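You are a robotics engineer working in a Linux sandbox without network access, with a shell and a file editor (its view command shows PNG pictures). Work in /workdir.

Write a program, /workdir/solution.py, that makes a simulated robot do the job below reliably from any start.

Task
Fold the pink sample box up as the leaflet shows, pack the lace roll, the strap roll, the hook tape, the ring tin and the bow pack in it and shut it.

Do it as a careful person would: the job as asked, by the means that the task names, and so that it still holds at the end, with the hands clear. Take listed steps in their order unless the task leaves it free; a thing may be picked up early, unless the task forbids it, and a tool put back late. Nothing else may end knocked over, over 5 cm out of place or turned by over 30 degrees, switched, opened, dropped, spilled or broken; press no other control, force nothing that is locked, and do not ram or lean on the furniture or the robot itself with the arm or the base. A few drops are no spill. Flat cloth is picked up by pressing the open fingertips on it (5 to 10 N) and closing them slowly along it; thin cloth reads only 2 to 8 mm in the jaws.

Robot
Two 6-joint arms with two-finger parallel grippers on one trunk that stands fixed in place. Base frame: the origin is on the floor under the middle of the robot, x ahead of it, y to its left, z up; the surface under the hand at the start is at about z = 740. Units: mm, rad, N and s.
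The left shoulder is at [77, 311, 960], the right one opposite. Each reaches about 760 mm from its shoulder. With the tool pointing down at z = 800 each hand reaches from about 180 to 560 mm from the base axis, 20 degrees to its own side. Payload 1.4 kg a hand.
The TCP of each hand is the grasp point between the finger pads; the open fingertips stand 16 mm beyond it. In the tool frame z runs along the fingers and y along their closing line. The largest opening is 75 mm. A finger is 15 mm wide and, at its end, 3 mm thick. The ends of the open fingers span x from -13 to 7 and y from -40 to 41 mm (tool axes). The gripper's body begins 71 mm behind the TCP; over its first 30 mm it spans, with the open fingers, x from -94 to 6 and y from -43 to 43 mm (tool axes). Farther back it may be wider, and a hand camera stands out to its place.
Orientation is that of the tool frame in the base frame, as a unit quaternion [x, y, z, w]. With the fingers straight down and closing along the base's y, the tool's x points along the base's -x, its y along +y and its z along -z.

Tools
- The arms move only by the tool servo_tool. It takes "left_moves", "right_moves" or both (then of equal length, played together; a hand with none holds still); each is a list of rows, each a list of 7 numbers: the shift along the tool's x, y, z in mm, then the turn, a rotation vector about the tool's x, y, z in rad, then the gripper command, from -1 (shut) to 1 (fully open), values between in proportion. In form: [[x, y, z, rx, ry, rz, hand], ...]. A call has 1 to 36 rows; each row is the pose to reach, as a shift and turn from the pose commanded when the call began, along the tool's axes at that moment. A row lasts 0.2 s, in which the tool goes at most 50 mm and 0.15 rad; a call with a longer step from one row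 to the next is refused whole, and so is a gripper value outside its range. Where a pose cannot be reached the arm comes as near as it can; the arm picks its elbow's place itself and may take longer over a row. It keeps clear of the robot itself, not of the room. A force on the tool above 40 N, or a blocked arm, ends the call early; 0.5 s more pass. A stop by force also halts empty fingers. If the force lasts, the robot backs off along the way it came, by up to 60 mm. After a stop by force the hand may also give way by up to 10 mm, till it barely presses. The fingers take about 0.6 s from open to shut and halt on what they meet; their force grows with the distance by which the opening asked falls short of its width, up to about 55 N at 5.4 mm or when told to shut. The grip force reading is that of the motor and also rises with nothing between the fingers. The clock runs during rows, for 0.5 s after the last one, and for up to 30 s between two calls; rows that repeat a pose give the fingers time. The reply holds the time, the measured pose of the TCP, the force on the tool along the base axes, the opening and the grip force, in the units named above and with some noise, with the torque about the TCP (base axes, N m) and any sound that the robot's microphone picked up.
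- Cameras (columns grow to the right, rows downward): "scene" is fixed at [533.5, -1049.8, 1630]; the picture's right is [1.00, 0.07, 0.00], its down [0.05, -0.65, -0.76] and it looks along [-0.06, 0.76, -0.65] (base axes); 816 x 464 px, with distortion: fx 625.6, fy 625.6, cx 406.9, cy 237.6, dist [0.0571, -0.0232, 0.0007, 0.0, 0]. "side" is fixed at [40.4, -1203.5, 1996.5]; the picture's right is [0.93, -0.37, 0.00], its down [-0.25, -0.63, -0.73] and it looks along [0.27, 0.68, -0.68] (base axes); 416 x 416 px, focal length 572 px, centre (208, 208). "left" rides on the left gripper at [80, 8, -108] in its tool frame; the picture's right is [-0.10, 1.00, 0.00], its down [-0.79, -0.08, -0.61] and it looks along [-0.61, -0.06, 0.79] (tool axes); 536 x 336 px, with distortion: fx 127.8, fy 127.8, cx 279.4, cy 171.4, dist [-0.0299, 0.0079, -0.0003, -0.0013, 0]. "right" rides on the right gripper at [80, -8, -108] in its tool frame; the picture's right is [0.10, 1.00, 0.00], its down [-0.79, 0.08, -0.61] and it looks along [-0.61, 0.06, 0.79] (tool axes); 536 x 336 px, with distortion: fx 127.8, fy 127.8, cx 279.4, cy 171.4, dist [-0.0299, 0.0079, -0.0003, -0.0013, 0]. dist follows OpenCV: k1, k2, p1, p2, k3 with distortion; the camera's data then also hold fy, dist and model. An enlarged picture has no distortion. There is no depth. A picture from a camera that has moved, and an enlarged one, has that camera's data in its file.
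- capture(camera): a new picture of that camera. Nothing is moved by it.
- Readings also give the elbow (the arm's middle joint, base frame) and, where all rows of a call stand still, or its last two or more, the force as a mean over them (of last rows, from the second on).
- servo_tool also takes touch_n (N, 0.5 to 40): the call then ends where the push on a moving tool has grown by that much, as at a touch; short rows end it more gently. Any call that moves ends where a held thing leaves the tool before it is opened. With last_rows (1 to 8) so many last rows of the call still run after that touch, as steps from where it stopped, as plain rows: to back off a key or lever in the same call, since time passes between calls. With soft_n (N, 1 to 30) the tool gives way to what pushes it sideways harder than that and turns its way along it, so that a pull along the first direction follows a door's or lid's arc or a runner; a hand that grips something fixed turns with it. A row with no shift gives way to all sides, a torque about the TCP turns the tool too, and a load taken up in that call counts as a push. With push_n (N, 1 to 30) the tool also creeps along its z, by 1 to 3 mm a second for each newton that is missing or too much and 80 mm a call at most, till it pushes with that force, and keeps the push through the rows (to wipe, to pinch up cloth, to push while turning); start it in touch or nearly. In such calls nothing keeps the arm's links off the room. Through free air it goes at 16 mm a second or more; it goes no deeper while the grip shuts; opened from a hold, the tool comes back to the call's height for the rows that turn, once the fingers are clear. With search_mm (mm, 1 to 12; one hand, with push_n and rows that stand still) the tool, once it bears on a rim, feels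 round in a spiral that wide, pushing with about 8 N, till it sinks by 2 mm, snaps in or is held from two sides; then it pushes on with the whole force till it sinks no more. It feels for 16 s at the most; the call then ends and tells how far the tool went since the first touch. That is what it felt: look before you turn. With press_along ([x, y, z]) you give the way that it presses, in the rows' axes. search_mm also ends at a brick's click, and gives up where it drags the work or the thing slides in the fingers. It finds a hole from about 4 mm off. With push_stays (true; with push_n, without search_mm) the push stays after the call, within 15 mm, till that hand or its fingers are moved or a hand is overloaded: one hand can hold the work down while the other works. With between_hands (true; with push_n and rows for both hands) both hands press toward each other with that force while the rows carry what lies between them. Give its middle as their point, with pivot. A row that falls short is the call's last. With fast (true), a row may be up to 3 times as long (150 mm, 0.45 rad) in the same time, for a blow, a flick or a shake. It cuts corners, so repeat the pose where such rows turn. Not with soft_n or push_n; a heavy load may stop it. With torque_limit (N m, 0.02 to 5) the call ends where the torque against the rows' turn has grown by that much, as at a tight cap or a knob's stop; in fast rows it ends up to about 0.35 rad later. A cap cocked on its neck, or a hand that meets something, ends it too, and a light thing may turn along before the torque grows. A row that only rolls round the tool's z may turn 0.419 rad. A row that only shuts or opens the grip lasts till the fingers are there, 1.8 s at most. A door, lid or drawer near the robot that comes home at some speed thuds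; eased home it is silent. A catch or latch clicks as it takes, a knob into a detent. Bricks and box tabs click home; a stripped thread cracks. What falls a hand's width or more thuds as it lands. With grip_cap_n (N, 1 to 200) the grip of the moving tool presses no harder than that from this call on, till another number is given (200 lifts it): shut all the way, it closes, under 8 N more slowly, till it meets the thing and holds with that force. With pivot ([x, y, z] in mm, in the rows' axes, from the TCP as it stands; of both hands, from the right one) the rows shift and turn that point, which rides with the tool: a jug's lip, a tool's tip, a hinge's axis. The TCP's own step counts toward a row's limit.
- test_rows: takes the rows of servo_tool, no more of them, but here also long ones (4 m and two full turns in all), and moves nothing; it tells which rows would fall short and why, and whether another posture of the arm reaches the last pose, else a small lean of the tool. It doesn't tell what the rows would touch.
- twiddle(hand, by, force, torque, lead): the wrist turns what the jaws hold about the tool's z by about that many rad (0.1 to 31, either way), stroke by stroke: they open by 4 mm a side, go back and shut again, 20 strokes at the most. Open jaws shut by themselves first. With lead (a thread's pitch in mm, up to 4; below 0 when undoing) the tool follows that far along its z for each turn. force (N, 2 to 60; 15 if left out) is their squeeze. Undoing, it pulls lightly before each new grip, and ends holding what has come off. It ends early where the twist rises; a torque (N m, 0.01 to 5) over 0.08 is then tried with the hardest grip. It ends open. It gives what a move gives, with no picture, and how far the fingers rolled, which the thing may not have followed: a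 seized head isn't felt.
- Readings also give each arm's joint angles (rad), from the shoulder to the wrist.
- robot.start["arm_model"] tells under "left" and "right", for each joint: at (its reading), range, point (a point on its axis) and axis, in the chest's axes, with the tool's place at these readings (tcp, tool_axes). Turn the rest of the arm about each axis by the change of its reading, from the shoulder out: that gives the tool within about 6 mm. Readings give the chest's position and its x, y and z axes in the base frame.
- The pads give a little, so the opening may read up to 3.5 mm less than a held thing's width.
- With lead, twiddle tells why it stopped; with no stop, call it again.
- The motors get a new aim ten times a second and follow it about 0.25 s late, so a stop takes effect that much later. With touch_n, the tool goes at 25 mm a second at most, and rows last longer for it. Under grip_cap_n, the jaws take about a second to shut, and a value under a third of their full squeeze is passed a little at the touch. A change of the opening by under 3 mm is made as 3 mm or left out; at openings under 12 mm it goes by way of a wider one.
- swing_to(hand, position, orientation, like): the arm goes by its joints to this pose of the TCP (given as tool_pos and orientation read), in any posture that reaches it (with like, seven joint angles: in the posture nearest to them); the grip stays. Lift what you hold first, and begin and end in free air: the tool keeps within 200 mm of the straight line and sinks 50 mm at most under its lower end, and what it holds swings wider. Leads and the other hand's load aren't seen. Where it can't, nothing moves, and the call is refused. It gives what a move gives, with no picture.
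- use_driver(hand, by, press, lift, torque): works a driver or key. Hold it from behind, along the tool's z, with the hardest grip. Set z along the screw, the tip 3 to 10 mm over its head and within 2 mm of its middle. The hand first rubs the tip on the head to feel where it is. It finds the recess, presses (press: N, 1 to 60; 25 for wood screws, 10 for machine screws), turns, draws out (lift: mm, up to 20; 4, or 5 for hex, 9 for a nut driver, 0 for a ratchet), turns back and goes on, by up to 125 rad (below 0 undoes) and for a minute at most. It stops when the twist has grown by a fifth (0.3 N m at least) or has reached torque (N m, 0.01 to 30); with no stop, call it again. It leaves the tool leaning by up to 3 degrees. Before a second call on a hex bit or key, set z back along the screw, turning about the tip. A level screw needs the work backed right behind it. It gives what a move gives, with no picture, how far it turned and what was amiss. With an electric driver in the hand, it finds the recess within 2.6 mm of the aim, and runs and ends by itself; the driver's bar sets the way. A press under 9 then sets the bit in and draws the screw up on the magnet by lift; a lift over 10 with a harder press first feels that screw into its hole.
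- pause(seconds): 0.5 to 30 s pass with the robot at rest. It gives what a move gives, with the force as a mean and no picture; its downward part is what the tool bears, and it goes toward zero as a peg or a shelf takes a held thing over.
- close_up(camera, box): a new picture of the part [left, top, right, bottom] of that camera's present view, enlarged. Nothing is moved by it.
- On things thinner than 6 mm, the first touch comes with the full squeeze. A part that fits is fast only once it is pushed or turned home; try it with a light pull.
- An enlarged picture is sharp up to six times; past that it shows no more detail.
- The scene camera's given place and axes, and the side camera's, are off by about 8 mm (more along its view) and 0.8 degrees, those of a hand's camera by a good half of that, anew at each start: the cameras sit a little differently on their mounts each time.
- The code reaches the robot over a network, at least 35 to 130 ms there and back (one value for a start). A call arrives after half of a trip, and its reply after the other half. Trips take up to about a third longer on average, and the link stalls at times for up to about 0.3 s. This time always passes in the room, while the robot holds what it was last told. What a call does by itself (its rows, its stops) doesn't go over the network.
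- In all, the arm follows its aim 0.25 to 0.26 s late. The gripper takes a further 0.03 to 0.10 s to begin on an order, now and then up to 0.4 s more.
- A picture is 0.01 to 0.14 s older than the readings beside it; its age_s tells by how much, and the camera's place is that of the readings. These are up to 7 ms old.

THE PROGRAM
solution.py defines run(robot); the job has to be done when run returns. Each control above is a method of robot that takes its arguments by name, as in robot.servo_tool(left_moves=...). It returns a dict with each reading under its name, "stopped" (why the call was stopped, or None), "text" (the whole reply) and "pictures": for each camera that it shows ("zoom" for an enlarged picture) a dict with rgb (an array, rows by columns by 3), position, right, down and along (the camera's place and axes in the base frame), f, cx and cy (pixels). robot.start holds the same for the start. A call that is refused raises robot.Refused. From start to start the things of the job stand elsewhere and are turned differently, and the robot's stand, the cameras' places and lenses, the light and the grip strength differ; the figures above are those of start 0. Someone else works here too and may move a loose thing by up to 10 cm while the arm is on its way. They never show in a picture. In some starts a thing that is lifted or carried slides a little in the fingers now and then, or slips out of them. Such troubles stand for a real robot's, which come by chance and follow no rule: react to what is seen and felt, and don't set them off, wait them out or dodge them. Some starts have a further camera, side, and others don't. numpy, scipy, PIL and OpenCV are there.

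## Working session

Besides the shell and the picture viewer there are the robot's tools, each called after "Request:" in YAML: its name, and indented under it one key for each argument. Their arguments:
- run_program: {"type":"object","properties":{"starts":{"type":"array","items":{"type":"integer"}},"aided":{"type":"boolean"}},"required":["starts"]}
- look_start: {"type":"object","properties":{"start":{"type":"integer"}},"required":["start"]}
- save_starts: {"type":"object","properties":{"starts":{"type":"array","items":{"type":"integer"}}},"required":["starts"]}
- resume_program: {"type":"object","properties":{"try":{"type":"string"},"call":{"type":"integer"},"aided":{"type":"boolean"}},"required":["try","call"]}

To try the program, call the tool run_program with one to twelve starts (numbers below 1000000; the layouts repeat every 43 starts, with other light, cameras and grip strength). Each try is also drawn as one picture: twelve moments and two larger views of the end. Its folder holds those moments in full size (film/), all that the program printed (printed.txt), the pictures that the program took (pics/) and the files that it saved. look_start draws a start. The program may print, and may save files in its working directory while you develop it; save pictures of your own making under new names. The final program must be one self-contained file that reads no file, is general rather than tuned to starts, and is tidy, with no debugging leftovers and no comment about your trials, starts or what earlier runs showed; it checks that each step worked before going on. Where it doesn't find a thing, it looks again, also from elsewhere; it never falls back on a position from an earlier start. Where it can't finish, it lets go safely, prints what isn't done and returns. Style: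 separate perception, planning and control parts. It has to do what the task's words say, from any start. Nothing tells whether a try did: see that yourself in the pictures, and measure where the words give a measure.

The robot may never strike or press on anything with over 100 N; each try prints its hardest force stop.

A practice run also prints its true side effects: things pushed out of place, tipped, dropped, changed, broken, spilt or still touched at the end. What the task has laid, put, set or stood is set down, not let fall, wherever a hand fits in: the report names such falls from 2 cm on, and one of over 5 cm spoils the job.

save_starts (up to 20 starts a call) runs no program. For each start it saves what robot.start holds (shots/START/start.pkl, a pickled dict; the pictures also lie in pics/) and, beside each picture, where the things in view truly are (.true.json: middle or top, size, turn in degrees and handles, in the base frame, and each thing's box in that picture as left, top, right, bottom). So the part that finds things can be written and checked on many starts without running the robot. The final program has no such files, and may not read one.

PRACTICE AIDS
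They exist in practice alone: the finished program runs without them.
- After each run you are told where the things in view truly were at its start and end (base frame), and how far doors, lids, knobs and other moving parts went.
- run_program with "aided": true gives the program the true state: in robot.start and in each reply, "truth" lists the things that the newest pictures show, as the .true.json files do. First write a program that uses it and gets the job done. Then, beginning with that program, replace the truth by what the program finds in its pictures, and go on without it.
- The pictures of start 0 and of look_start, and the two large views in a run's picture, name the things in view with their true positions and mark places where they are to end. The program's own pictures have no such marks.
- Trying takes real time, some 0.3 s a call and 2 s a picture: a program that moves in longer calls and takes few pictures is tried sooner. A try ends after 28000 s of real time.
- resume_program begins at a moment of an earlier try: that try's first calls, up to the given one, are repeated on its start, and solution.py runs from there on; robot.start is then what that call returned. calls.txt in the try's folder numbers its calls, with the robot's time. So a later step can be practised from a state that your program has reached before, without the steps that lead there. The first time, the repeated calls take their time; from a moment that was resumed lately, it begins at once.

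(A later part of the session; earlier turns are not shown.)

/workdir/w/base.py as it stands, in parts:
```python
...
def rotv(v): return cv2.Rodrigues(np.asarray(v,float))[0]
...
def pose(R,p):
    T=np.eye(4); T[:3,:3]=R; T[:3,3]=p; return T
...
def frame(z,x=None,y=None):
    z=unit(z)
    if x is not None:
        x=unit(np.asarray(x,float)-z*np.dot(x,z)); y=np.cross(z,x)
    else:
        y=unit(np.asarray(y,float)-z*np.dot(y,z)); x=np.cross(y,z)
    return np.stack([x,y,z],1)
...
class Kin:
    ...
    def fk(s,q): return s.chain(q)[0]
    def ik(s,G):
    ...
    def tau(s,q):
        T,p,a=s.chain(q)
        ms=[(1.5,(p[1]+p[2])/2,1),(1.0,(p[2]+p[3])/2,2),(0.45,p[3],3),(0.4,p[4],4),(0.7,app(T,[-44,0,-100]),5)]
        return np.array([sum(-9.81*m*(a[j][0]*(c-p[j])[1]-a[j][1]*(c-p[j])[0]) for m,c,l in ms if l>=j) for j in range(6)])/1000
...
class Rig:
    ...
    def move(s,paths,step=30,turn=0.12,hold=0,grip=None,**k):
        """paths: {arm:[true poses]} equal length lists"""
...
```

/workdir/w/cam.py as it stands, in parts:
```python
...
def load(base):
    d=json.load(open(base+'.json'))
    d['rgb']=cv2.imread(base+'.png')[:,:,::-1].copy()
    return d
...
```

View /workdir/start0/pics/000_scene.png

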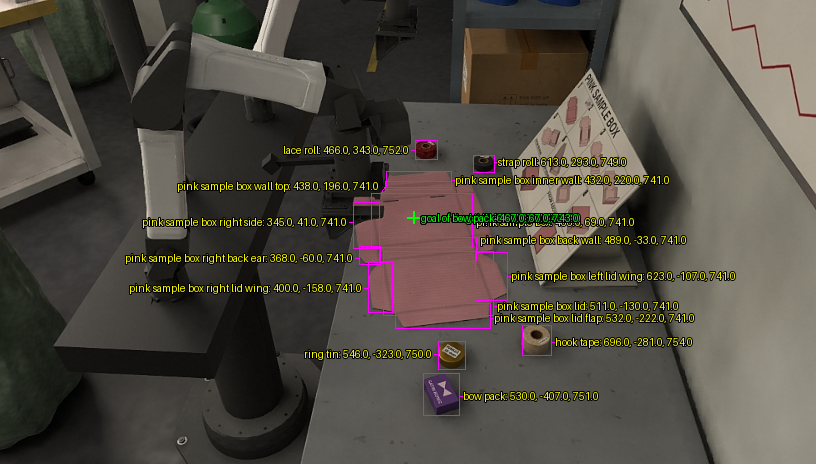

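View /workdir/w/leaf.png

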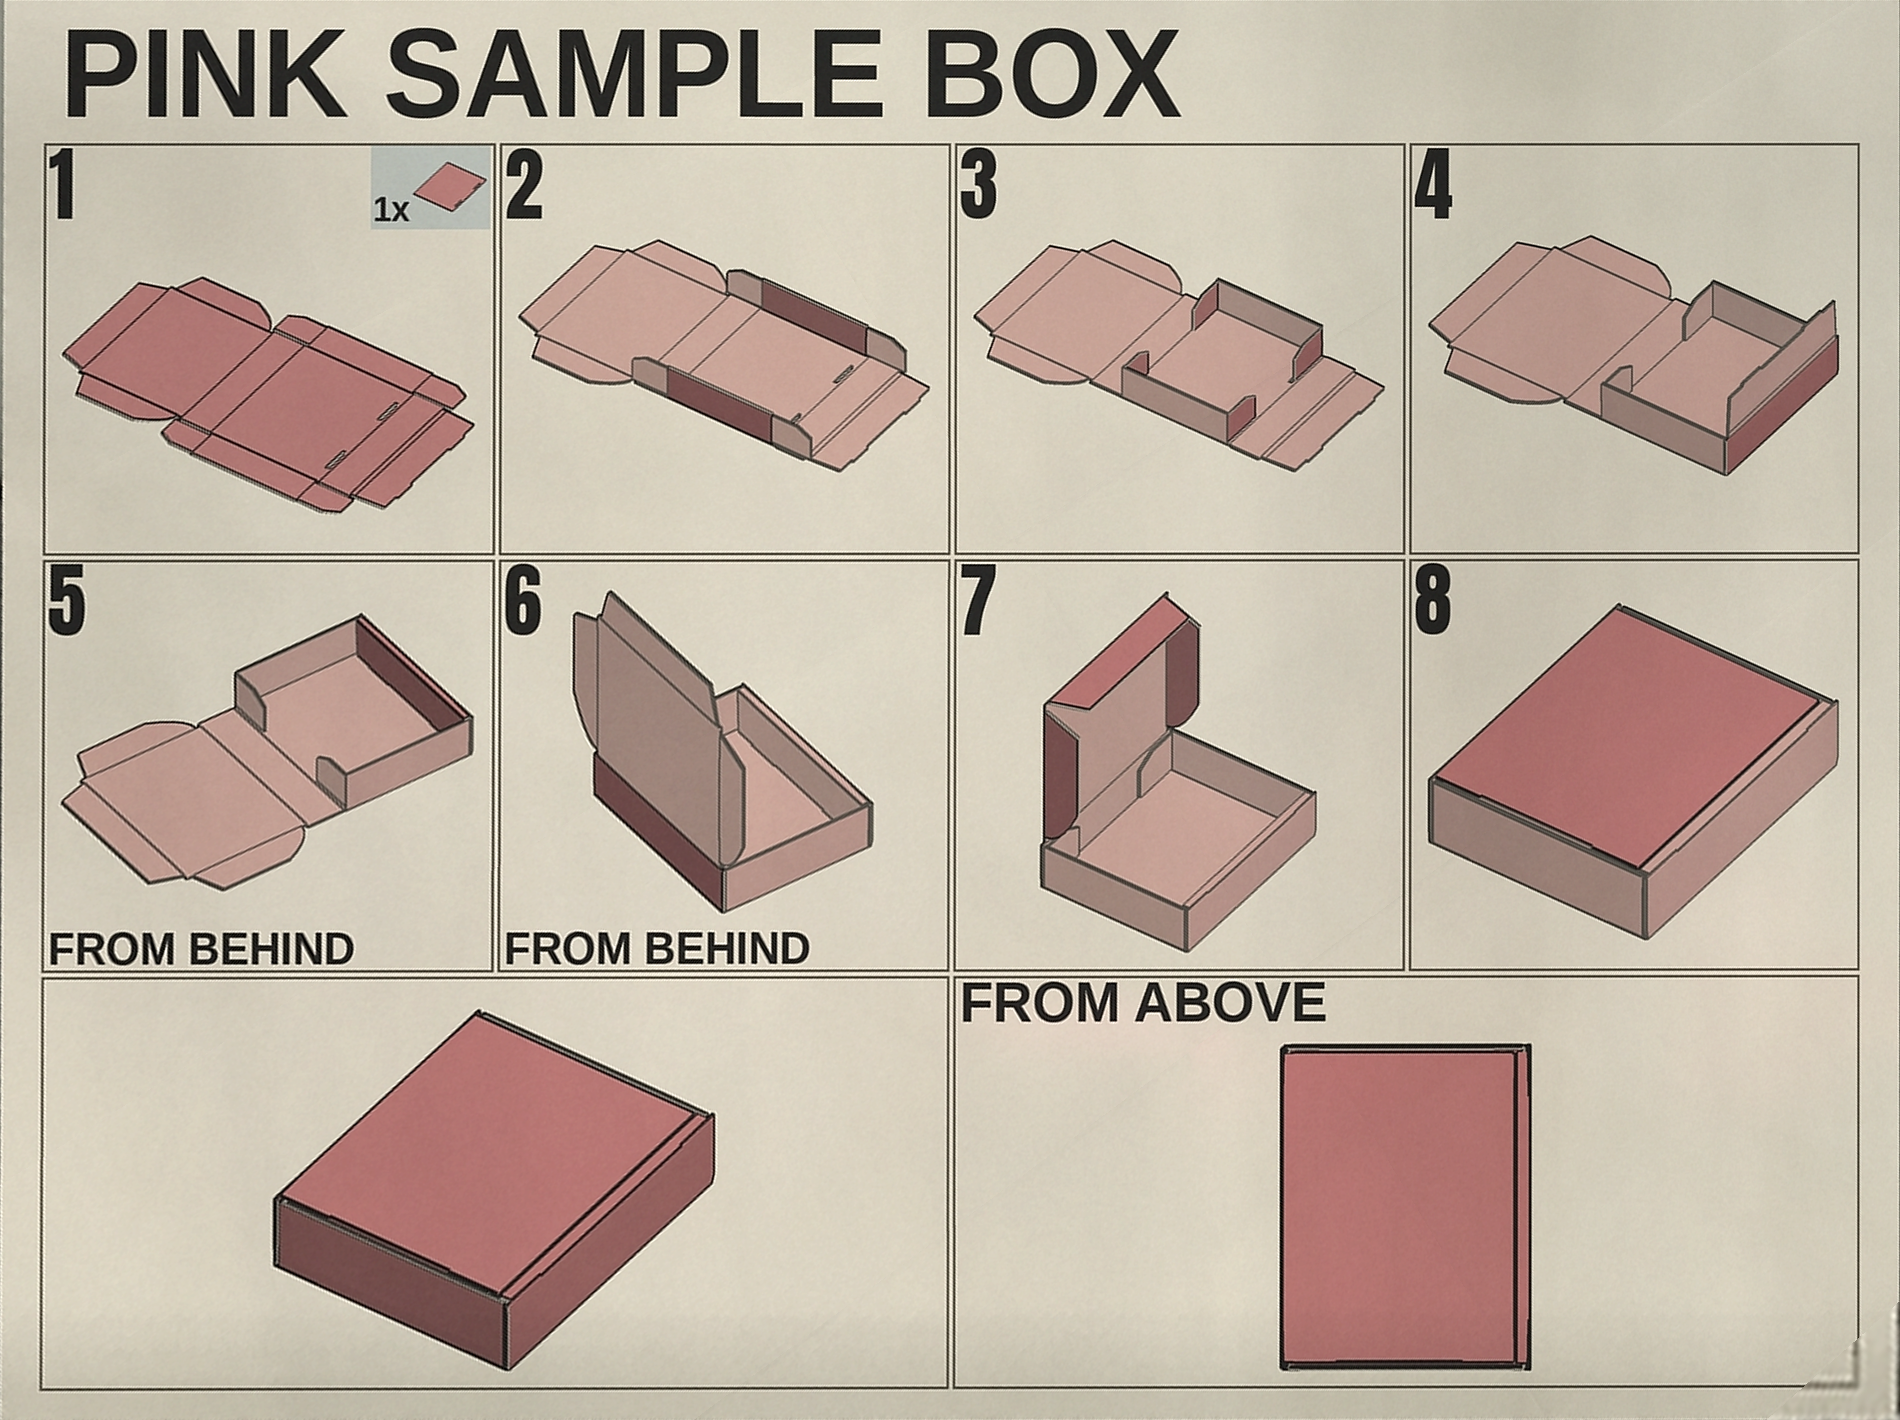

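View /workdir/w/blank.png

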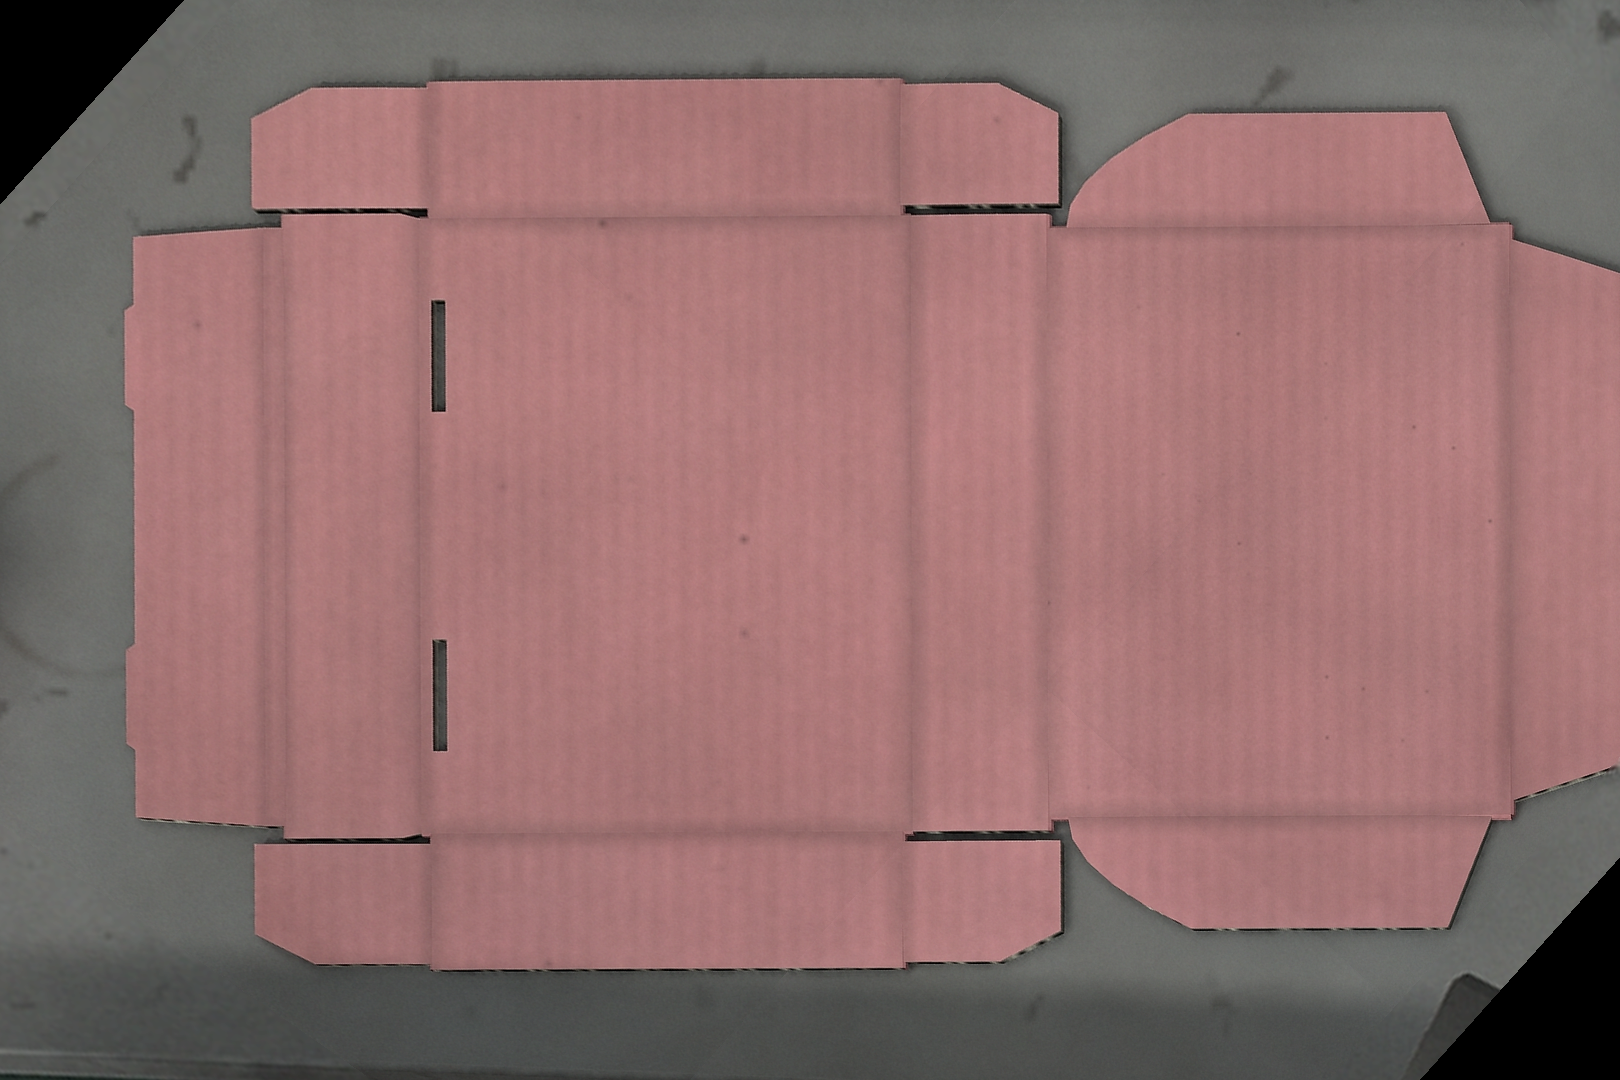

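```bash
cd /workdir; cat runs/012_start0/printed.txt | cut -c1-260 | head -40; cat shots/0/pics/000_scene.true.json | head -c 5000
```

```text
(array([ 0.43,  0.62,  1.99,  0.15,  1.13, -0.84]), np.float64(1.0669876120608481))
3  tip [ 19.43 -31.82   4.68] F [-0.6  1.1  9. ] {} [ 0. -0.  1.] -167.0 0
5  tip [ 67.27 -36.01   4.81] F [-3.8 -0.3  8.4] {} [37. -4.  1.] -165.0 0
7  tip [ 66.99 -39.36   2.56] F [-3.1  1.3 16. ] {} [37. -4.  1.] -165.0 0
(array([ 1.11,  0.59,  2.57, -0.77,  1.89, -0.63]), np.float64(0.4805550939965797))
NOTE 8 ["right hand out of reach, approached as far as the arm can: row 18 (row 18: the arm would meet the robot's body; short by 23.0 mm and 0.0 rad)"]
8  tip [165.19  27.87  14.2 ] F [1.4 1.4 4.5] {} [ 0. -0.  1.] -165.0 0
10 10 tip [164.32  30.08  24.42] F [-0.2  0.5 -0.7] {} [-0. -1.  1.] -165.0 0
12 20 tip [164.84  30.32  29.16] F [ 0.1 -0.1 -1.2] {} [-0. -1.  1.] -165.0 0
14 10 tip [164.98  30.35  25.62] F [0.2 0.7 1.5] {} [-0. -1.  1.] -165.0 0
16 0 tip [164.33  30.02  20.4 ] F [ 0.6 -0.3  2.2] {} [-0. -1.  1.] -165.0 0
18 30 tip [164.13  30.92  32.92] F [-0.3  0.1 -1. ] {} [-0. -1.  1.] -165.0 0
20 45 tip [159.69  29.95  40.9 ] F [ 0.5  0.4 -1.2] {} [-0. -1.  1.] -165.0 0
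22 30 tip [162.08  30.89  35.97] F [-0.1 -0.3  1.3] {} [-0. -1.  1.] -165.0 0
24 15 tip [164.2   30.88  27.53] F [1.6 1.2 2.6] {} [-0. -1.  1.] -165.0 0
26 60 tip [154.62  31.27  46.04] F [ 0.5 -0.6 -2.1] {} [-0. -1.  1.] -165.0 0
28 75 tip [147.95  31.11  50.33] F [ 0.5 -1.  -2.3] {} [-0. -1.  1.] -165.0 0
30 90 tip [140.14  31.4   53.17] F [-0.2 -0.5 -0.8] {} [-0. -1.  1.] -165.0 0
32 75 tip [146.63  30.61  50.84] F [-0.4 -0.7  0.3] {} [-0. -1.  1.] -165.0 0
34 60 tip [153.03  29.17  48.97] F [-0.3  0.2  0.9] {} [-0. -1.  1.] -165.0 0
36 45 tip [158.16  29.47  43.31] F [ 0.5 -0.3  1.1] {} [-0. -1.  1.] -165.0 0
38 105 tip [131.89  29.43  55.97] F [ 1.6  0.7 -0.8] {} [-0. -1.  1.] -165.0 0
40 120 tip [124.56  30.44  53.09] F [1.3 0.1 0.8] {} [-0. -1.  1.] -165.0 0
42 105 tip [131.09  29.11  53.6 ] F [-0.8  0.  -1.8] {} [-0. -1.  1.] -165.0 0
44 90 tip [138.41  29.5   53.29] F [-1.3 -0.3 -0.5] {} [-0. -1.  1.] -165.0 0
46 75 tip [146.82  29.73  50.7 ] F [-1.4 -0.1 -0.3] {} [-0. -1.  1.] -165.0 0
48 60 tip [153.46  29.17  48.68] F [-0.3 -0.8  0.8] {} [-0. -1.  1.] -165.0 0
50 60 tip [153.79  29.28  48.38] F [-0.4  0.2  0.7] {} [-0. -1.  1.] -165.0 0
{"time_s": 0.0, "things": [{"name": "pink sample box", "centre": [466.0, 69.0, 741.0], "size": [203.0, 163.0, 3.0], "yaw": -167.0, "tilt": 0, "foot_top_z": [740.0, 743.0], "box": [371, 193, 472, 247]}, {"name": "lace roll", "centre": [466.0, 343.0, 752.0], "size": [54.0, 54.0, 24.0], "yaw": 137.0, "tilt": 0, "foot_top_z": [740.0, 764.0], "box": [415, 140, 437, 159]}, {"name": "pink sample box inside", "top": [467.0, 67.0, 743.0], "size": [176.0, 126.0], "yaw": -167.0}, {"name": "strap roll", "centre": [613.0, 293.0, 749.0], "size": [52.0, 52.0, 18.0], "yaw": 169.0, "tilt": 0, "foot_top_z": [740.0, 758.0], "box": [473, 155, 494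, 172]}, {"name": "hook tape", "centre": [696.0, -281.0, 754.0], "size": [48.0, 48.0, 28.0], "yaw": 41.0, "tilt": 0, "foot_top_z": [740.0, 768.0], "box": [522, 325, 551, 355]}, {"name": "ring tin", "centre": [546.0, -323.0, 750.0], "size": [47.0, 47.0, 20.0], "yaw": -33.0, "tilt": 0, "foot_top_z": [740.0, 760.0], "box": [438, 341, 465, 369]}, {"name": "bow pack", "centre": [530.0, -407.0, 751.0], "size": [60.0, 40.0, 22.0], "yaw": -65.0, "tilt": 0, "foot_top_z": [740.0, 762.0], "box": [423, 373, 459, 415]}, {"name": "pink sample box right lid wing", "centre": [400.0, -158.0, 741.0], "handles": [[391.0, -170.0, 741.0]], "moves": "turns", "axis": [-0.22, 0.98, 0.0], "pivot": [416.0, -151.0, 741.0], "now": 0.0, "shut_open": [90.0, 0.0], "box": [368, 262, 392, 312]}, {"name": "pink sample box right back ear", "centre": [368.0, -60.0, 741.0], "handles": [[376.0, -77.0, 741.0]], "moves": "turns", "axis": [-0.98, -0.22, 0.0], "pivot": [362.0, -35.0, 741.0], "now": 0.0, "shut_open": [90.0, 0.0], "box": [359, 246, 380, 264]}, {"name": "pink sample box lid", "centre": [511.0, -130.0, 741.0], "moves": "turns", "axis": [-0.98, -0.22, 0.0], "pivot": [494.0, -55.0, 741.0], "now": 0.0, "shut_open": [90.0, 0.0], "box": [383, 251, 493, 315]}, {"name": "pink sample box lid flap", "centre": [532.0, -222.0, 741.0], "handles": [[534.0, -232.0, 741.0]], "moves": "turns", "axis": [-0.98, -0.22, 0.0], "pivot": [528.0, -204.0, 741.0], "now": 0.0, "shut_open": [90.0, 0.0], "box": [395, 303, 490, 328]}, {"name": "pink sample box back wall", "centre": [489.0, -33.0, 741.0], "moves": "turns", "axis": [-0.98, -0.22, 0.0], "pivot": [484.0, -11.0, 741.0], "now": -0.0, "shut_open": [90.0, 0.0], "box": [379, 237, 476, 261]}, {"name": "pink sample box right side", "centre": [345.0, 41.0, 741.0], "moves":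 "turns", "axis": [-0.22, 0.98, 0.0], "pivot": [367.0, 46.0, 741.0], "now": 0.0, "shut_open": [90.0, 0.0], "box": [353, 202, 379, 248]}, {"name": "pink sample box inner wall", "centre": [432.0, 220.0, 741.0], "handles": [[429.0, 234.0, 741.0]], "moves": "turns", "axis": [0.98, 0.22, 0.0], "pivot": [437.0, 199.0, 741.0], "now": 0.0, "shut_open": [90.0, 0.0], "box": [386, 171, 451, 187]}, {"name": "pink sample box left lid wing", "centre": [623.0, -107.0, 741.0], "handles": [[637.0, -115.0, 741.0]], "moves": "turns", "axis": [0.22, -0.98, 0.0], "pivot": [606.0, -108.0, 741.0], "now": 0.0, "shut_open": [90.0, 0.0], "box": [475, 252, 507, 300]}, {"name": "pink sample box wall top", "centre": [438.0, 196.0, 741.0], "moves": "turns", "axis": [0.98, 0.22, 0.0], "pivot": [438.0, 192.0, 741.0], "now": -0.0, "shut_open": [90.0, 0.0], "box": [385, 181, 451, 189]}]}
```

```bash
cd /workdir; cat > w/e6.py <<'E'
def run(robot):
    g=Rig(robot); L,R=g.L,g.R; rng=np.random.default_rng(0); log=[]
    print(L.kin.range,R.kin.range)
    for i in range(70):
        P={}
        for A,s in ((L,1),(R,-1)):
            q0=A.kin.ik(A.cmd)[0]
            while True:
                if i%5==0:
                    G=pose(rotv(rng.normal(0,0.3,3))@frame([0.2,0,-1],x=[-1,0,0]),[rng.uniform(330,520),s*rng.uniform(180,330),rng.uniform(850,900)])
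                    q,m=A.kin.ik(G)
                else:
                    q=q0+rng.choice([-1,1],6)*rng.uniform(0.02,0.06,6); G=A.kin.fk(q); m=A.kin.ik(G)[1]
                if m>0.1 and G[2,3]>820 and G[0,3]<540 and s*G[1,3]>150: break
            P[A]=(q0,q,G)
        old=[(A.q.copy()) for A in (L,R)]
        n=1 if i%5==0 else 4
        g.move({A:[A.kin.fk(q0+(q-q0)*t) for t in np.linspace(0,1,n+1)[1:]] for A,(q0,q,G) in P.items()},hold=i%2*3)
        for A,o in zip((L,R),old): log.append((A.side,i,o,P[A][1],A.q.copy(),A.kin.ik(A.T)[0],A.F.copy(),A.M.copy(),A.kin.tau(A.q)))
    pickle.dump(log,open('fr.pkl','wb'))
E
sed -i 's/q,m=s.joints(G)\n        if m<0/&/' w/base.py
(cat w/base.py; echo "Arm.order=lambda s,G:G"; cat w/e6.py) > solution.py
```

```text
(no output)
```

Request:
run_program:
  starts: [0,4]
  aided: true

```text
start 0: the program ran to its end; ended at 126 s after 70 calls; force stops 0; side effects: none; picture: runs/013_start0/film.png
truly, at the start (base frame, mm): pink sample box middle [466.0, 69.0, 741.0], turned -167.0 degrees; lace roll middle [466.0, 343.0, 752.0], turned 137.0 degrees; pink sample box inside top [467.0, 67.0, 743.0], turned -167.0 degrees; strap roll middle [613.0, 293.0, 749.0], turned 169.0 degrees; hook tape middle [696.0, -281.0, 754.0], turned 41.0 degrees; ring tin middle [546.0, -323.0, 750.0], turned -33.0 degrees; bow pack middle [530.0, -407.0, 751.0], turned -65.0 degrees; pink sample box right lid wing middle [400.0, -158.0, 741.0], turned to 0.0 degrees (shut 90.0, open 0.0); pink sample box right back ear middle [368.0, -60.0, 741.0], turned to 0.0 degrees (shut 90.0, open 0.0); pink sample box lid middle [511.0, -130.0, 741.0], turned to 0.0 degrees (shut 90.0, open 0.0); pink sample box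 lid flap middle [532.0, -222.0, 741.0], turned to 0.0 degrees (shut 90.0, open 0.0); pink sample box back wall middle [489.0, -33.0, 741.0], turned to -0.0 degrees (shut 90.0, open 0.0); pink sample box right side middle [345.0, 41.0, 741.0], turned to 0.0 degrees (shut 90.0, open 0.0); pink sample box inner wall middle [432.0, 220.0, 741.0], turned to 0.0 degrees (shut 90.0, open 0.0); pink sample box left lid wing middle [623.0, -107.0, 741.0], turned to 0.0 degrees (shut 90.0, open 0.0); pink sample box wall top middle [438.0, 196.0, 741.0], turned to -0.0 degrees (shut 90.0, open 0.0)
truly, at the end (base frame, mm): pink sample box middle [466.0, 69.0, 741.0], turned -167.0 degrees; lace roll middle [466.0, 343.0, 752.0], turned 137.0 degrees; pink sample box inside top [467.0, 67.0, 743.0], turned -167.0 degrees; strap roll middle [613.0, 293.0, 749.0], turned 169.0 degrees; hook tape middle [696.0, -281.0, 754.0], turned 41.0 degrees; ring tin middle [546.0, -323.0, 750.0], turned -33.0 degrees; bow pack middle [530.0, -407.0, 751.0], turned -65.0 degrees; pink sample box inner wall middle [432.0, 220.0, 741.0], turned to 0.0 degrees (shut 90.0, open 0.0); pink sample box wall top middle [438.0, 196.0, 741.0], turned to -0.0 degrees (shut 90.0, open 0.0); pink sample box front wall middle [443.0, 170.0, 741.0], turned to -0.0 degrees (shut 90.0, open 0.0); pink sample box right front ear middle [322.0, 146.0, 741.0], turned to -0.0 degrees (shut 90.0, open 0.0); pink sample box left front ear middle [564.0, 200.0, 741.0], turned to -0.0 degrees (shut 90.0, open 0.0); pink sample box lid flap middle [532.0, -222.0, 741.0], turned to 0.0 degrees (shut 90.0, open 0.0); pink sample box right lid wing middle [400.0, -158.0, 741.0], turned to 0.0 degrees (shut 90.0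, open 0.0); pink sample box lid middle [511.0, -130.0, 741.0], turned to 0.0 degrees (shut 90.0, open 0.0); pink sample box right side middle [345.0, 41.0, 741.0], turned to 0.0 degrees (shut 90.0, open 0.0)
truly, parts that move: pink sample box right lid wing turns from 90 (shut) to 0 (open) degrees: 0 at the start, 0 to 0 on the way, 0 at the end; pink sample box right back ear turns from 90 (shut) to 0 (open) degrees: 0 at the start, 0 to 0 on the way, 0 at the end; pink sample box lid turns from 90 (shut) to 0 (open) degrees: 0 at the start, 0 to 0 on the way, 0 at the end; pink sample box lid flap turns from 90 (shut) to 0 (open) degrees: 0 at the start, 0 to 0 on the way, 0 at the end; pink sample box back wall turns from 90 (shut) to 0 (open) degrees: -0 at the start, -0 to -0 on the way, -0 at the end; pink sample box right side turns from 90 (shut) to 0 (open) degrees: 0 at the start, 0 to 0 on the way, 0 at the end; pink sample box inner wall turns from 90 (shut) to 0 (open) degrees: 0 at the start, 0 to 0 on the way, 0 at the end; pink sample box left lid wing turns from 90 (shut) to 0 (open) degrees: 0 at the start, 0 to 0 on the way, 0 at the end
[[-2.58  3.02]
 [-1.54  2.06]
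 [ 0.03  3.05]
 [-1.54  1.54]
 [ 0.03  3.11]
 [-2.06  2.06]] [[-2.58  3.02]
 [-1.54  2.06]
 [ 0.03  3.05]
 [-1.54  1.54]
 [ 0.03  3.11]
 [-2.06  2.06]]

start 4: the program crashed; ended at 0 s after 1 calls; force stops 0; side effects: none; picture: runs/013_start4/film.png
truly, at the start (base frame, mm): pink sample box middle [453.0, 146.0, 741.0], turned -178.0 degrees; lace roll middle [411.0, 403.0, 752.0], turned -141.0 degrees; pink sample box inside top [453.0, 145.0, 743.0], turned -178.0 degrees; strap roll middle [511.0, 431.0, 749.0], turned 128.0 degrees; hook tape middle [481.0, -229.0, 754.0], turned 5.0 degrees; ring tin middle [348.0, -229.0, 750.0], turned 10.0 degrees; bow pack middle [621.0, -213.0, 751.0], turned 161.0 degrees; pink sample box inner wall middle [446.0, 302.0, 741.0], turned to 0.0 degrees (shut 90.0, open 0.0); pink sample box right front ear middle [324.0, 248.0, 741.0], turned to -0.0 degrees (shut 90.0, open 0.0); pink sample box wall top middle [447.0, 276.0, 741.0], turned to -0.0 degrees (shut 90.0, open 0.0); pink sample box front wall middle [448.0, 250.0, 741.0], turned to -0.0 degrees (shut 90.0, open 0.0); moulded cup middle [592.0, 846.0, 1000.0], turned 180.0 degrees; pink sample box lid flap middle [465.0, -151.0, 741.0], turned to 0.0 degrees (shut 90.0, open 0.0)
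truly, at the end (base frame, mm): pink sample box middle [453.0, 146.0, 741.0], turned -178.0 degrees; lace roll middle [411.0, 403.0, 752.0], turned -141.0 degrees; pink sample box inside top [453.0, 145.0, 743.0], turned -178.0 degrees; strap roll middle [511.0, 431.0, 749.0], turned 128.0 degrees; hook tape middle [481.0, -229.0, 754.0], turned 5.0 degrees; ring tin middle [348.0, -229.0, 750.0], turned 10.0 degrees; bow pack middle [621.0, -213.0, 751.0], turned 161.0 degrees; pink sample box inner wall middle [446.0, 302.0, 741.0], turned to 0.0 degrees (shut 90.0, open 0.0); pink sample box right front ear middle [324.0, 248.0, 741.0], turned to -0.0 degrees (shut 90.0, open 0.0); pink sample box wall top middle [447.0, 276.0, 741.0], turned to -0.0 degrees (shut 90.0, open 0.0); pink sample box front wall middle [448.0, 250.0, 741.0], turned to -0.0 degrees (shut 90.0, open 0.0); moulded cup middle [592.0, 846.0, 1000.0], turned 180.0 degrees; pink sample box lid flap middle [465.0, -151.0, 741.0], turned to 0.0 degrees (shut 90.0, open 0.0)
truly, parts that move: pink sample box inner wall turns from 90 (shut) to 0 (open) degrees: 0 at the start, 0 to 0 on the way, 0 at the end; pink sample box right front ear turns from 90 (shut) to 0 (open) degrees: -0 at the start, -0 to -0 on the way, -0 at the end; pink sample box wall top turns from 90 (shut) to 0 (open) degrees: -0 at the start, -0 to -0 on the way, -0 at the end; pink sample box front wall turns from 90 (shut) to 0 (open) degrees: -0 at the start, -0 to -0 on the way, -0 at the end; pink sample box lid flap turns from 90 (shut) to 0 (open) degrees: 0 at the start, 0 to 0 on the way, 0 at the end
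[[-2.58  3.02]
 [-1.54  2.06]
 [ 0.03  3.05]
 [-1.54  1.54]
 [ 0.03  3.11]
 [-2.06  2.06]] [[-2.58  3.02]
 [-1.54  2.06]
 [ 0.03  3.05]
 [-1.54  1.54]
 [ 0.03  3.11]
 [-2.06  2.06]]
Traceback (most recent call last):
  File "solution.py", line 170, in run
    g.move({A:[A.kin.fk(q0+(q-q0)*t) for t in np.linspace(0,1,n+1)[1:]] for A,(q0,q,G) in P.items()},hold=i%2*3)
    ~~~~~~^^^^^^^^^^^^^^^^^^^^^^^^^^^^^^^^^^^^^^^^^^^^^^^^^^^^^^^^^^^^^^^^^^^^^^^^^^^^^^^^^^^^^^^^^^^^^^^^^^^^^^
  File "solution.py", line 116, in move
    r=s.call('servo_tool',**kw,**k)
  File "solution.py", line 96, in call
    return s.note(getattr(s.robot,name)(**k))
                  ~~~~~~~~~~~~~~~~~~~~~^^^^^
Refused: 1.0026666666666664 is not a number from -1 to 1
```

```bash
cd /workdir; cat > w/o5.py <<'E'
import pickle,numpy as np,sys
np.set_printoptions(precision=2,suppress=True,linewidth=200)
log=pickle.load(open(sys.argv[1],'rb'))
for side in ('left','right'):
    L=[l for l in log if l[0]==side and l[1]%5]
    o=np.array([l[2] for l in L]); c=np.array([l[3] for l in L]); q=np.array([l[4] for l in L]); qi=np.array([l[5] for l in L]); h=np.array([l[1]%2 for l in L]); tau=np.array([l[8] for l in L])
    e=(c-qi)*1000; s=np.sign(c-o)
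    print(side,'q-qi',((q-qi)*1000).std(0))
    for j in range(6):
        A=np.c_[s[:,j],np.ones(len(s)),s[:,j]*abs(tau[:,j]),tau[:,j],s[:,j]*h]
        x=np.linalg.lstsq(A[:,:2],e[:,j],rcond=None)[0]; x2=np.linalg.lstsq(A,e[:,j],rcond=None)[0]
        print(j,x,(e[:,j]-A[:,:2]@x).std().round(2),x2,(e[:,j]-A@x2).std().round(2),'tau',tau[:,j].mean().round(2))
E
python3 w/o5.py runs/013_start0/fr.pkl
```

```text
left q-qi [0.74 0.88 1.33 1.38 0.9  0.99]
0 [2.04 0.34] 1.62 [ 2.62  0.42  0.    0.   -1.2 ] 1.51 tau 0.0
1 [ 5.79 -1.18] 3.22 [ 1.17 -0.52  0.52 -0.09  1.14] 2.95 tau 7.83
2 [ 2.57 -1.06] 4.37 [-2.01 -2.9   0.94  0.39 -0.18] 4.36 tau 5.02
3 [2.7  0.76] 3.84 [ 2.89  0.63  1.37 -0.   -1.42] 3.75 tau 0.37
4 [ 3.73 -0.93] 2.01 [ 3.89 -0.92 -3.28 -4.33  0.  ] 1.95 tau 0.0
5 [1.99 0.45] 2.46 [    2.44     0.34 -5974.52  2141.8      0.31] 2.39 tau 0.0
right q-qi [0.76 1.27 1.82 1.59 0.94 1.  ]
0 [1.88 0.16] 1.89 [1.53 0.06 0.   0.   0.72] 1.86 tau 0.0
1 [ 5.01 -0.2 ] 4.06 [ 1.92 -5.35  0.31  0.52 -0.32] 3.89 tau 9.61
2 [ 1.86 -1.42] 6.05 [-7.93  3.86  1.83 -1.01  0.72] 6.02 tau 5.11
3 [2.43 0.63] 4.46 [1.68 0.6  0.8  0.63 1.  ] 4.42 tau 0.23
4 [ 3.56 -0.06] 2.36 [ 3.68  0.05 -1.46  2.51  0.23] 2.33 tau -0.04
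5 [ 1.82 -0.29] 2.77 [    2.71    -0.47 -1937.67   241.76    -1.5 ] 2.67 tau -0.0
```

```bash
cd /workdir; cat >> w/o5.py <<'E'
for l in [l for l in log if l[0]=='right'][:40]:
    print(l[1],np.sign(l[3]-l[2]).astype(int),((l[3]-l[5])*1000).round(0),((l[3]-l[4])*1000).round(0),l[3].round(2),l[6])
E
python3 w/o5.py runs/013_start0/fr.pkl | tail -40 | cut -c1-190
```

```text
0 [-1  1 -1  1 -1 -1] [ -3.   6.  -5. -10.  -4.  -6.] [ -3.   7.  -6. -10.  -4.  -7.] [-0.15  1.12  0.7   1.42  1.21  0.09] [-2.4  0.2  0.9]
1 [ 1  1  1 -1  1 -1] [ 3.  7. -4. -2.  5.  0.] [ 1.  8. -6. -3.  4.  0.] [-0.1   1.16  0.73  1.39  1.26  0.03] [-1.89  0.2   0.79]
2 [-1 -1 -1  1 -1  1] [ -0.   6. -21.  13.   1.   2.] [ -1.   3. -16.  11.   0.   1.] [-0.13  1.11  0.71  1.42  1.24  0.07] [ 6.  -1.5 -0.1]
3 [ 1 -1 -1 -1  1  1] [  1.   6. -12.   4.   4.  -2.] [  1.   8. -14.   5.   4.  -5.] [-0.08  1.08  0.68  1.36  1.27  0.09] [-0.37 -0.34 -0.45]
4 [ 1  1  1 -1 -1  1] [  4.  17. -22.  13.  -3.  -1.] [  3.  17. -21.  13.  -4.  -2.] [-0.04  1.13  0.7   1.33  1.21  0.11] [ 0.8 -0.1 -0.1]
5 [ 1 -1  1 -1  1  1] [-4. -7.  3. -0.  2. -2.] [-5. -5.  0.  2.  4. -2.] [0.24 0.85 0.95 1.22 1.73 0.47] [ 1.19  0.43 -0.32]
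6 [ 1  1 -1  1  1 -1] [ 1.  9. -7.  8.  1. -5.] [-1.  6. -4.  6.  0. -5.] [0.3  0.88 0.93 1.27 1.79 0.43] [4.6 1.7 1.1]
7 [ 1 -1  1  1  1  1] [ 0. -8.  4. -1.  0. -1.] [-1. -7.  2.  2.  1. -2.] [0.34 0.85 0.97 1.32 1.81 0.48] [-1.25 -0.83 -0.66]
8 [1 1 1 1 1 1] [ 3.  5.  4. -0.  5. -1.] [ 2.  7.  1.  3.  5. -1.] [0.36 0.89 1.02 1.34 1.85 0.51] [ 1.8 -0.2  0.7]
9 [-1 -1  1  1  1  1] [ -3. -10.   6.  -1.   3.   6.] [ -4. -10.   4.  -1.   5.   5.] [0.34 0.85 1.04 1.4  1.89 0.57] [ 0.46  0.61 -0.7 ]
10 [-1  1 -1  1 -1 -1] [-0.  8. -9.  1. -3.  1.] [ -1.   9. -10.   2.  -4.  -1.] [0.15 1.01 0.8  1.42 1.67 0.29] [-10.4  -1.7  -0.6]
11 [ 1  1  1 -1 -1 -1] [-1.  9. -4. -0. -5. -5.] [-1.  9. -6.  2. -5. -5.] [0.18 1.05 0.83 1.38 1.63 0.27] [-0.23  0.13  0.72]
12 [ 1  1 -1  1  1  1] [ 0.  3. -0. -1.  4.  4.] [ 0.  5. -6.  1.  4.  1.] [0.21 1.07 0.8  1.43 1.67 0.31] [-9.9 -2.1 -0.4]
13 [-1  1 -1 -1  1 -1] [ -2.  -2.  15. -13.   6.   1.] [ -4.  -5.  19. -17.   5.  -0.] [0.16 1.11 0.77 1.38 1.69 0.27] [-4.96 -0.71  0.48]
14 [-1 -1 -1  1  1  1] [-5. -9.  2.  2.  1. -0.] [-6. -9.  0.  3. -0. -1.] [0.14 1.07 0.72 1.43 1.73 0.3 ] [11.4  1.4 -0.3]
15 [-1 -1  1 -1 -1  1] [ 0. -8.  4.  2. -3.  4.] [-1. -7.  4.  3. -2.  3.] [-0.01  0.37  1.88  0.95  1.34  0.42] [ 2.42  0.4  -0.5 ]
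16 [-1 -1 -1  1 -1 -1] [-2. -6. -1.  4. -7.  0.] [-3. -8. -1.  4. -7.  0.] [-0.06  0.32  1.84  0.99  1.29  0.37] [ 2.2 -0.5  0. ]
17 [ 1 -1  1 -1 -1  1] [ 1. -9.  7. -7. -4.  1.] [ 2. -8.  8. -7. -4.  2.] [-0.04  0.3   1.88  0.93  1.26  0.43] [ 2.24 -0.9   0.  ]
18 [-1  1 -1  1 -1 -1] [-4.  5. -7.  3. -8. -6.] [-4.  7. -8.  6. -9. -9.] [-0.08  0.33  1.83  0.96  1.22  0.38] [-2.4  1.3  0. ]
19 [ 1  1  1 -1  1 -1] [ 2.  8. -7.  5.  3. -4.] [-0.  9. -6.  6.  3. -5.] [-0.05  0.37  1.87  0.93  1.28  0.34] [ 0.37 -0.26  0.96]
20 [ 1  1 -1  1  1 -1] [ 4. -1.  0. -1.  7. -1.] [ 3.  0. -3.  2.  7. -2.] [ 0.01  0.63  1.45  1.21  1.34 -0.21] [-7.9  0.2 -0.8]
21 [-1  1  1 -1 -1 -1] [-4.  2.  6. -5. -2.  0.] [-5.  3.  6. -5. -2. -2.] [-0.03  0.68  1.48  1.19  1.3  -0.24] [-0.25  0.56  0.92]
22 [ 1 -1  1  1  1  1] [ 2. -6.  0.  3.  4. -1.] [ 2. -5. -1.  6.  4. -3.] [ 0.01  0.64  1.53  1.23  1.33 -0.21] [-0.1 -0.3  0.4]
23 [-1  1 -1  1 -1 -1] [-1.  3. -2.  2. -2. -3.] [-1.  3. -4.  3. -2. -5.] [-0.01  0.68  1.5   1.29  1.27 -0.27] [-4.51  0.89  0.36]
24 [ 1 -1  1 -1 -1  1] [ 4. -2. -3.  3. -2.  3.] [ 4. -5. -2.  2. -0.  3.] [ 0.02  0.66  1.54  1.24  1.23 -0.23] [ 2.1 -0.3 -1.2]
25 [ 1 -1 -1  1  1  1] [ 5. -8.  1.  2.  7.  9.] [ 3. -7.  1.  4.  8.  7.] [0.24 0.58 1.51 1.28 1.55 0.04] [-1.88 -0.81 -0.91]
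26 [-1 -1  1  1  1  1] [-0. -5. -1.  4.  5.  5.] [-0. -5. -0.  3.  5.  2.] [0.19 0.53 1.54 1.31 1.57 0.07] [ 4.2  1.7 -0.4]
27 [ 1 -1 -1  1  1 -1] [ 3. -2. -5.  5.  2. -1.] [ 2. -2. -3.  4.  3.  0.] [0.23 0.48 1.49 1.36 1.6  0.02] [ 0.88  0.07 -0.18]
28 [-1 -1 -1  1  1 -1] [  0. -12.   6.  -5.   4.  -3.] [ -1. -12.   5.  -5.   4.  -4.] [ 0.18  0.45  1.44  1.39  1.62 -0.02] [-1.4  0.6 -0.7]
29 [ 1 -1  1 -1 -1 -1] [ 5. -5.  2. -4. -0. -1.] [ 4. -5.  2. -3. -1. -2.] [ 0.22  0.41  1.49  1.36  1.59 -0.07] [ 0.38 -0.54 -0.27]
30 [ 1  1 -1 -1  1  1] [ 1.  6. -3. -5.  6.  3.] [-0.  6. -2. -5.  6.  1.] [0.35 0.57 1.46 0.9  2.04 0.18] [-4.7 -3.  -0.8]
31 [ 1 -1 -1  1  1 -1] [ 2. -4. -7.  4.  4. -5.] [ 1. -7. -5.  1.  3. -6.] [0.41 0.53 1.41 0.93 2.07 0.14] [-0.86 -0.9  -1.08]
32 [ 1 -1 -1  1  1 -1] [ 1. -7. -2.  4.  2. -7.] [ 1. -7. -1.  3.  3. -6.] [0.46 0.49 1.38 0.96 2.11 0.11] [-0.5 -1.2 -0.2]
33 [ 1 -1 -1  1  1  1] [  5. -10.   3.  -2.   4.   2.] [ 5. -8.  1. -2.  6.  1.] [0.49 0.46 1.33 1.   2.13 0.14] [-0.83 -1.96 -1.54]
34 [-1 -1 -1  1 -1 -1] [ 0. -3. -7.  6.  0. -3.] [-0. -3. -6.  5. -1. -4.] [0.43 0.42 1.28 1.02 2.08 0.1 ] [6.9 4.6 2.5]
35 [-1 -1  1 -1 -1 -1] [ -2. -11.   0.  12.  -1.  -3.] [ -3. -12.   1.  12.  -2.  -5.] [ 0.4  -0.1   2.39  0.28  1.69 -0.03] [ 2.42  1.61 -0.02]
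36 [-1 -1  1  1 -1  1] [ 1. -3.  5.  0.  1.  4.] [ 1. -3.  5.  2. -0.  3.] [ 0.34 -0.13  2.45  0.32  1.67  0.02] [1.2 1.4 0.3]
37 [ 1 -1  1 -1 -1  1] [ 4. -2. -2.  2. -2.  0.] [ 0. -3. -2.  1. -4. -1.] [ 0.39 -0.19  2.48  0.27  1.63  0.05] [ 1.55 -0.8   0.  ]
38 [ 1  1 -1  1  1 -1] [ 3. -2.  2. -2.  3. -2.] [ 3. -3.  1. -1.  2. -3.] [ 0.43 -0.14  2.44  0.32  1.67  0.02] [-1.1 -0.9  0.3]
39 [ 1 -1 -1  1  1 -1] [ 2. -4. -7.  5.  3.  3.] [-1. -5. -7.  4.  2.  1.] [ 0.46 -0.18  2.38  0.35  1.69 -0.02] [-0.57 -0.58 -2.12]
```

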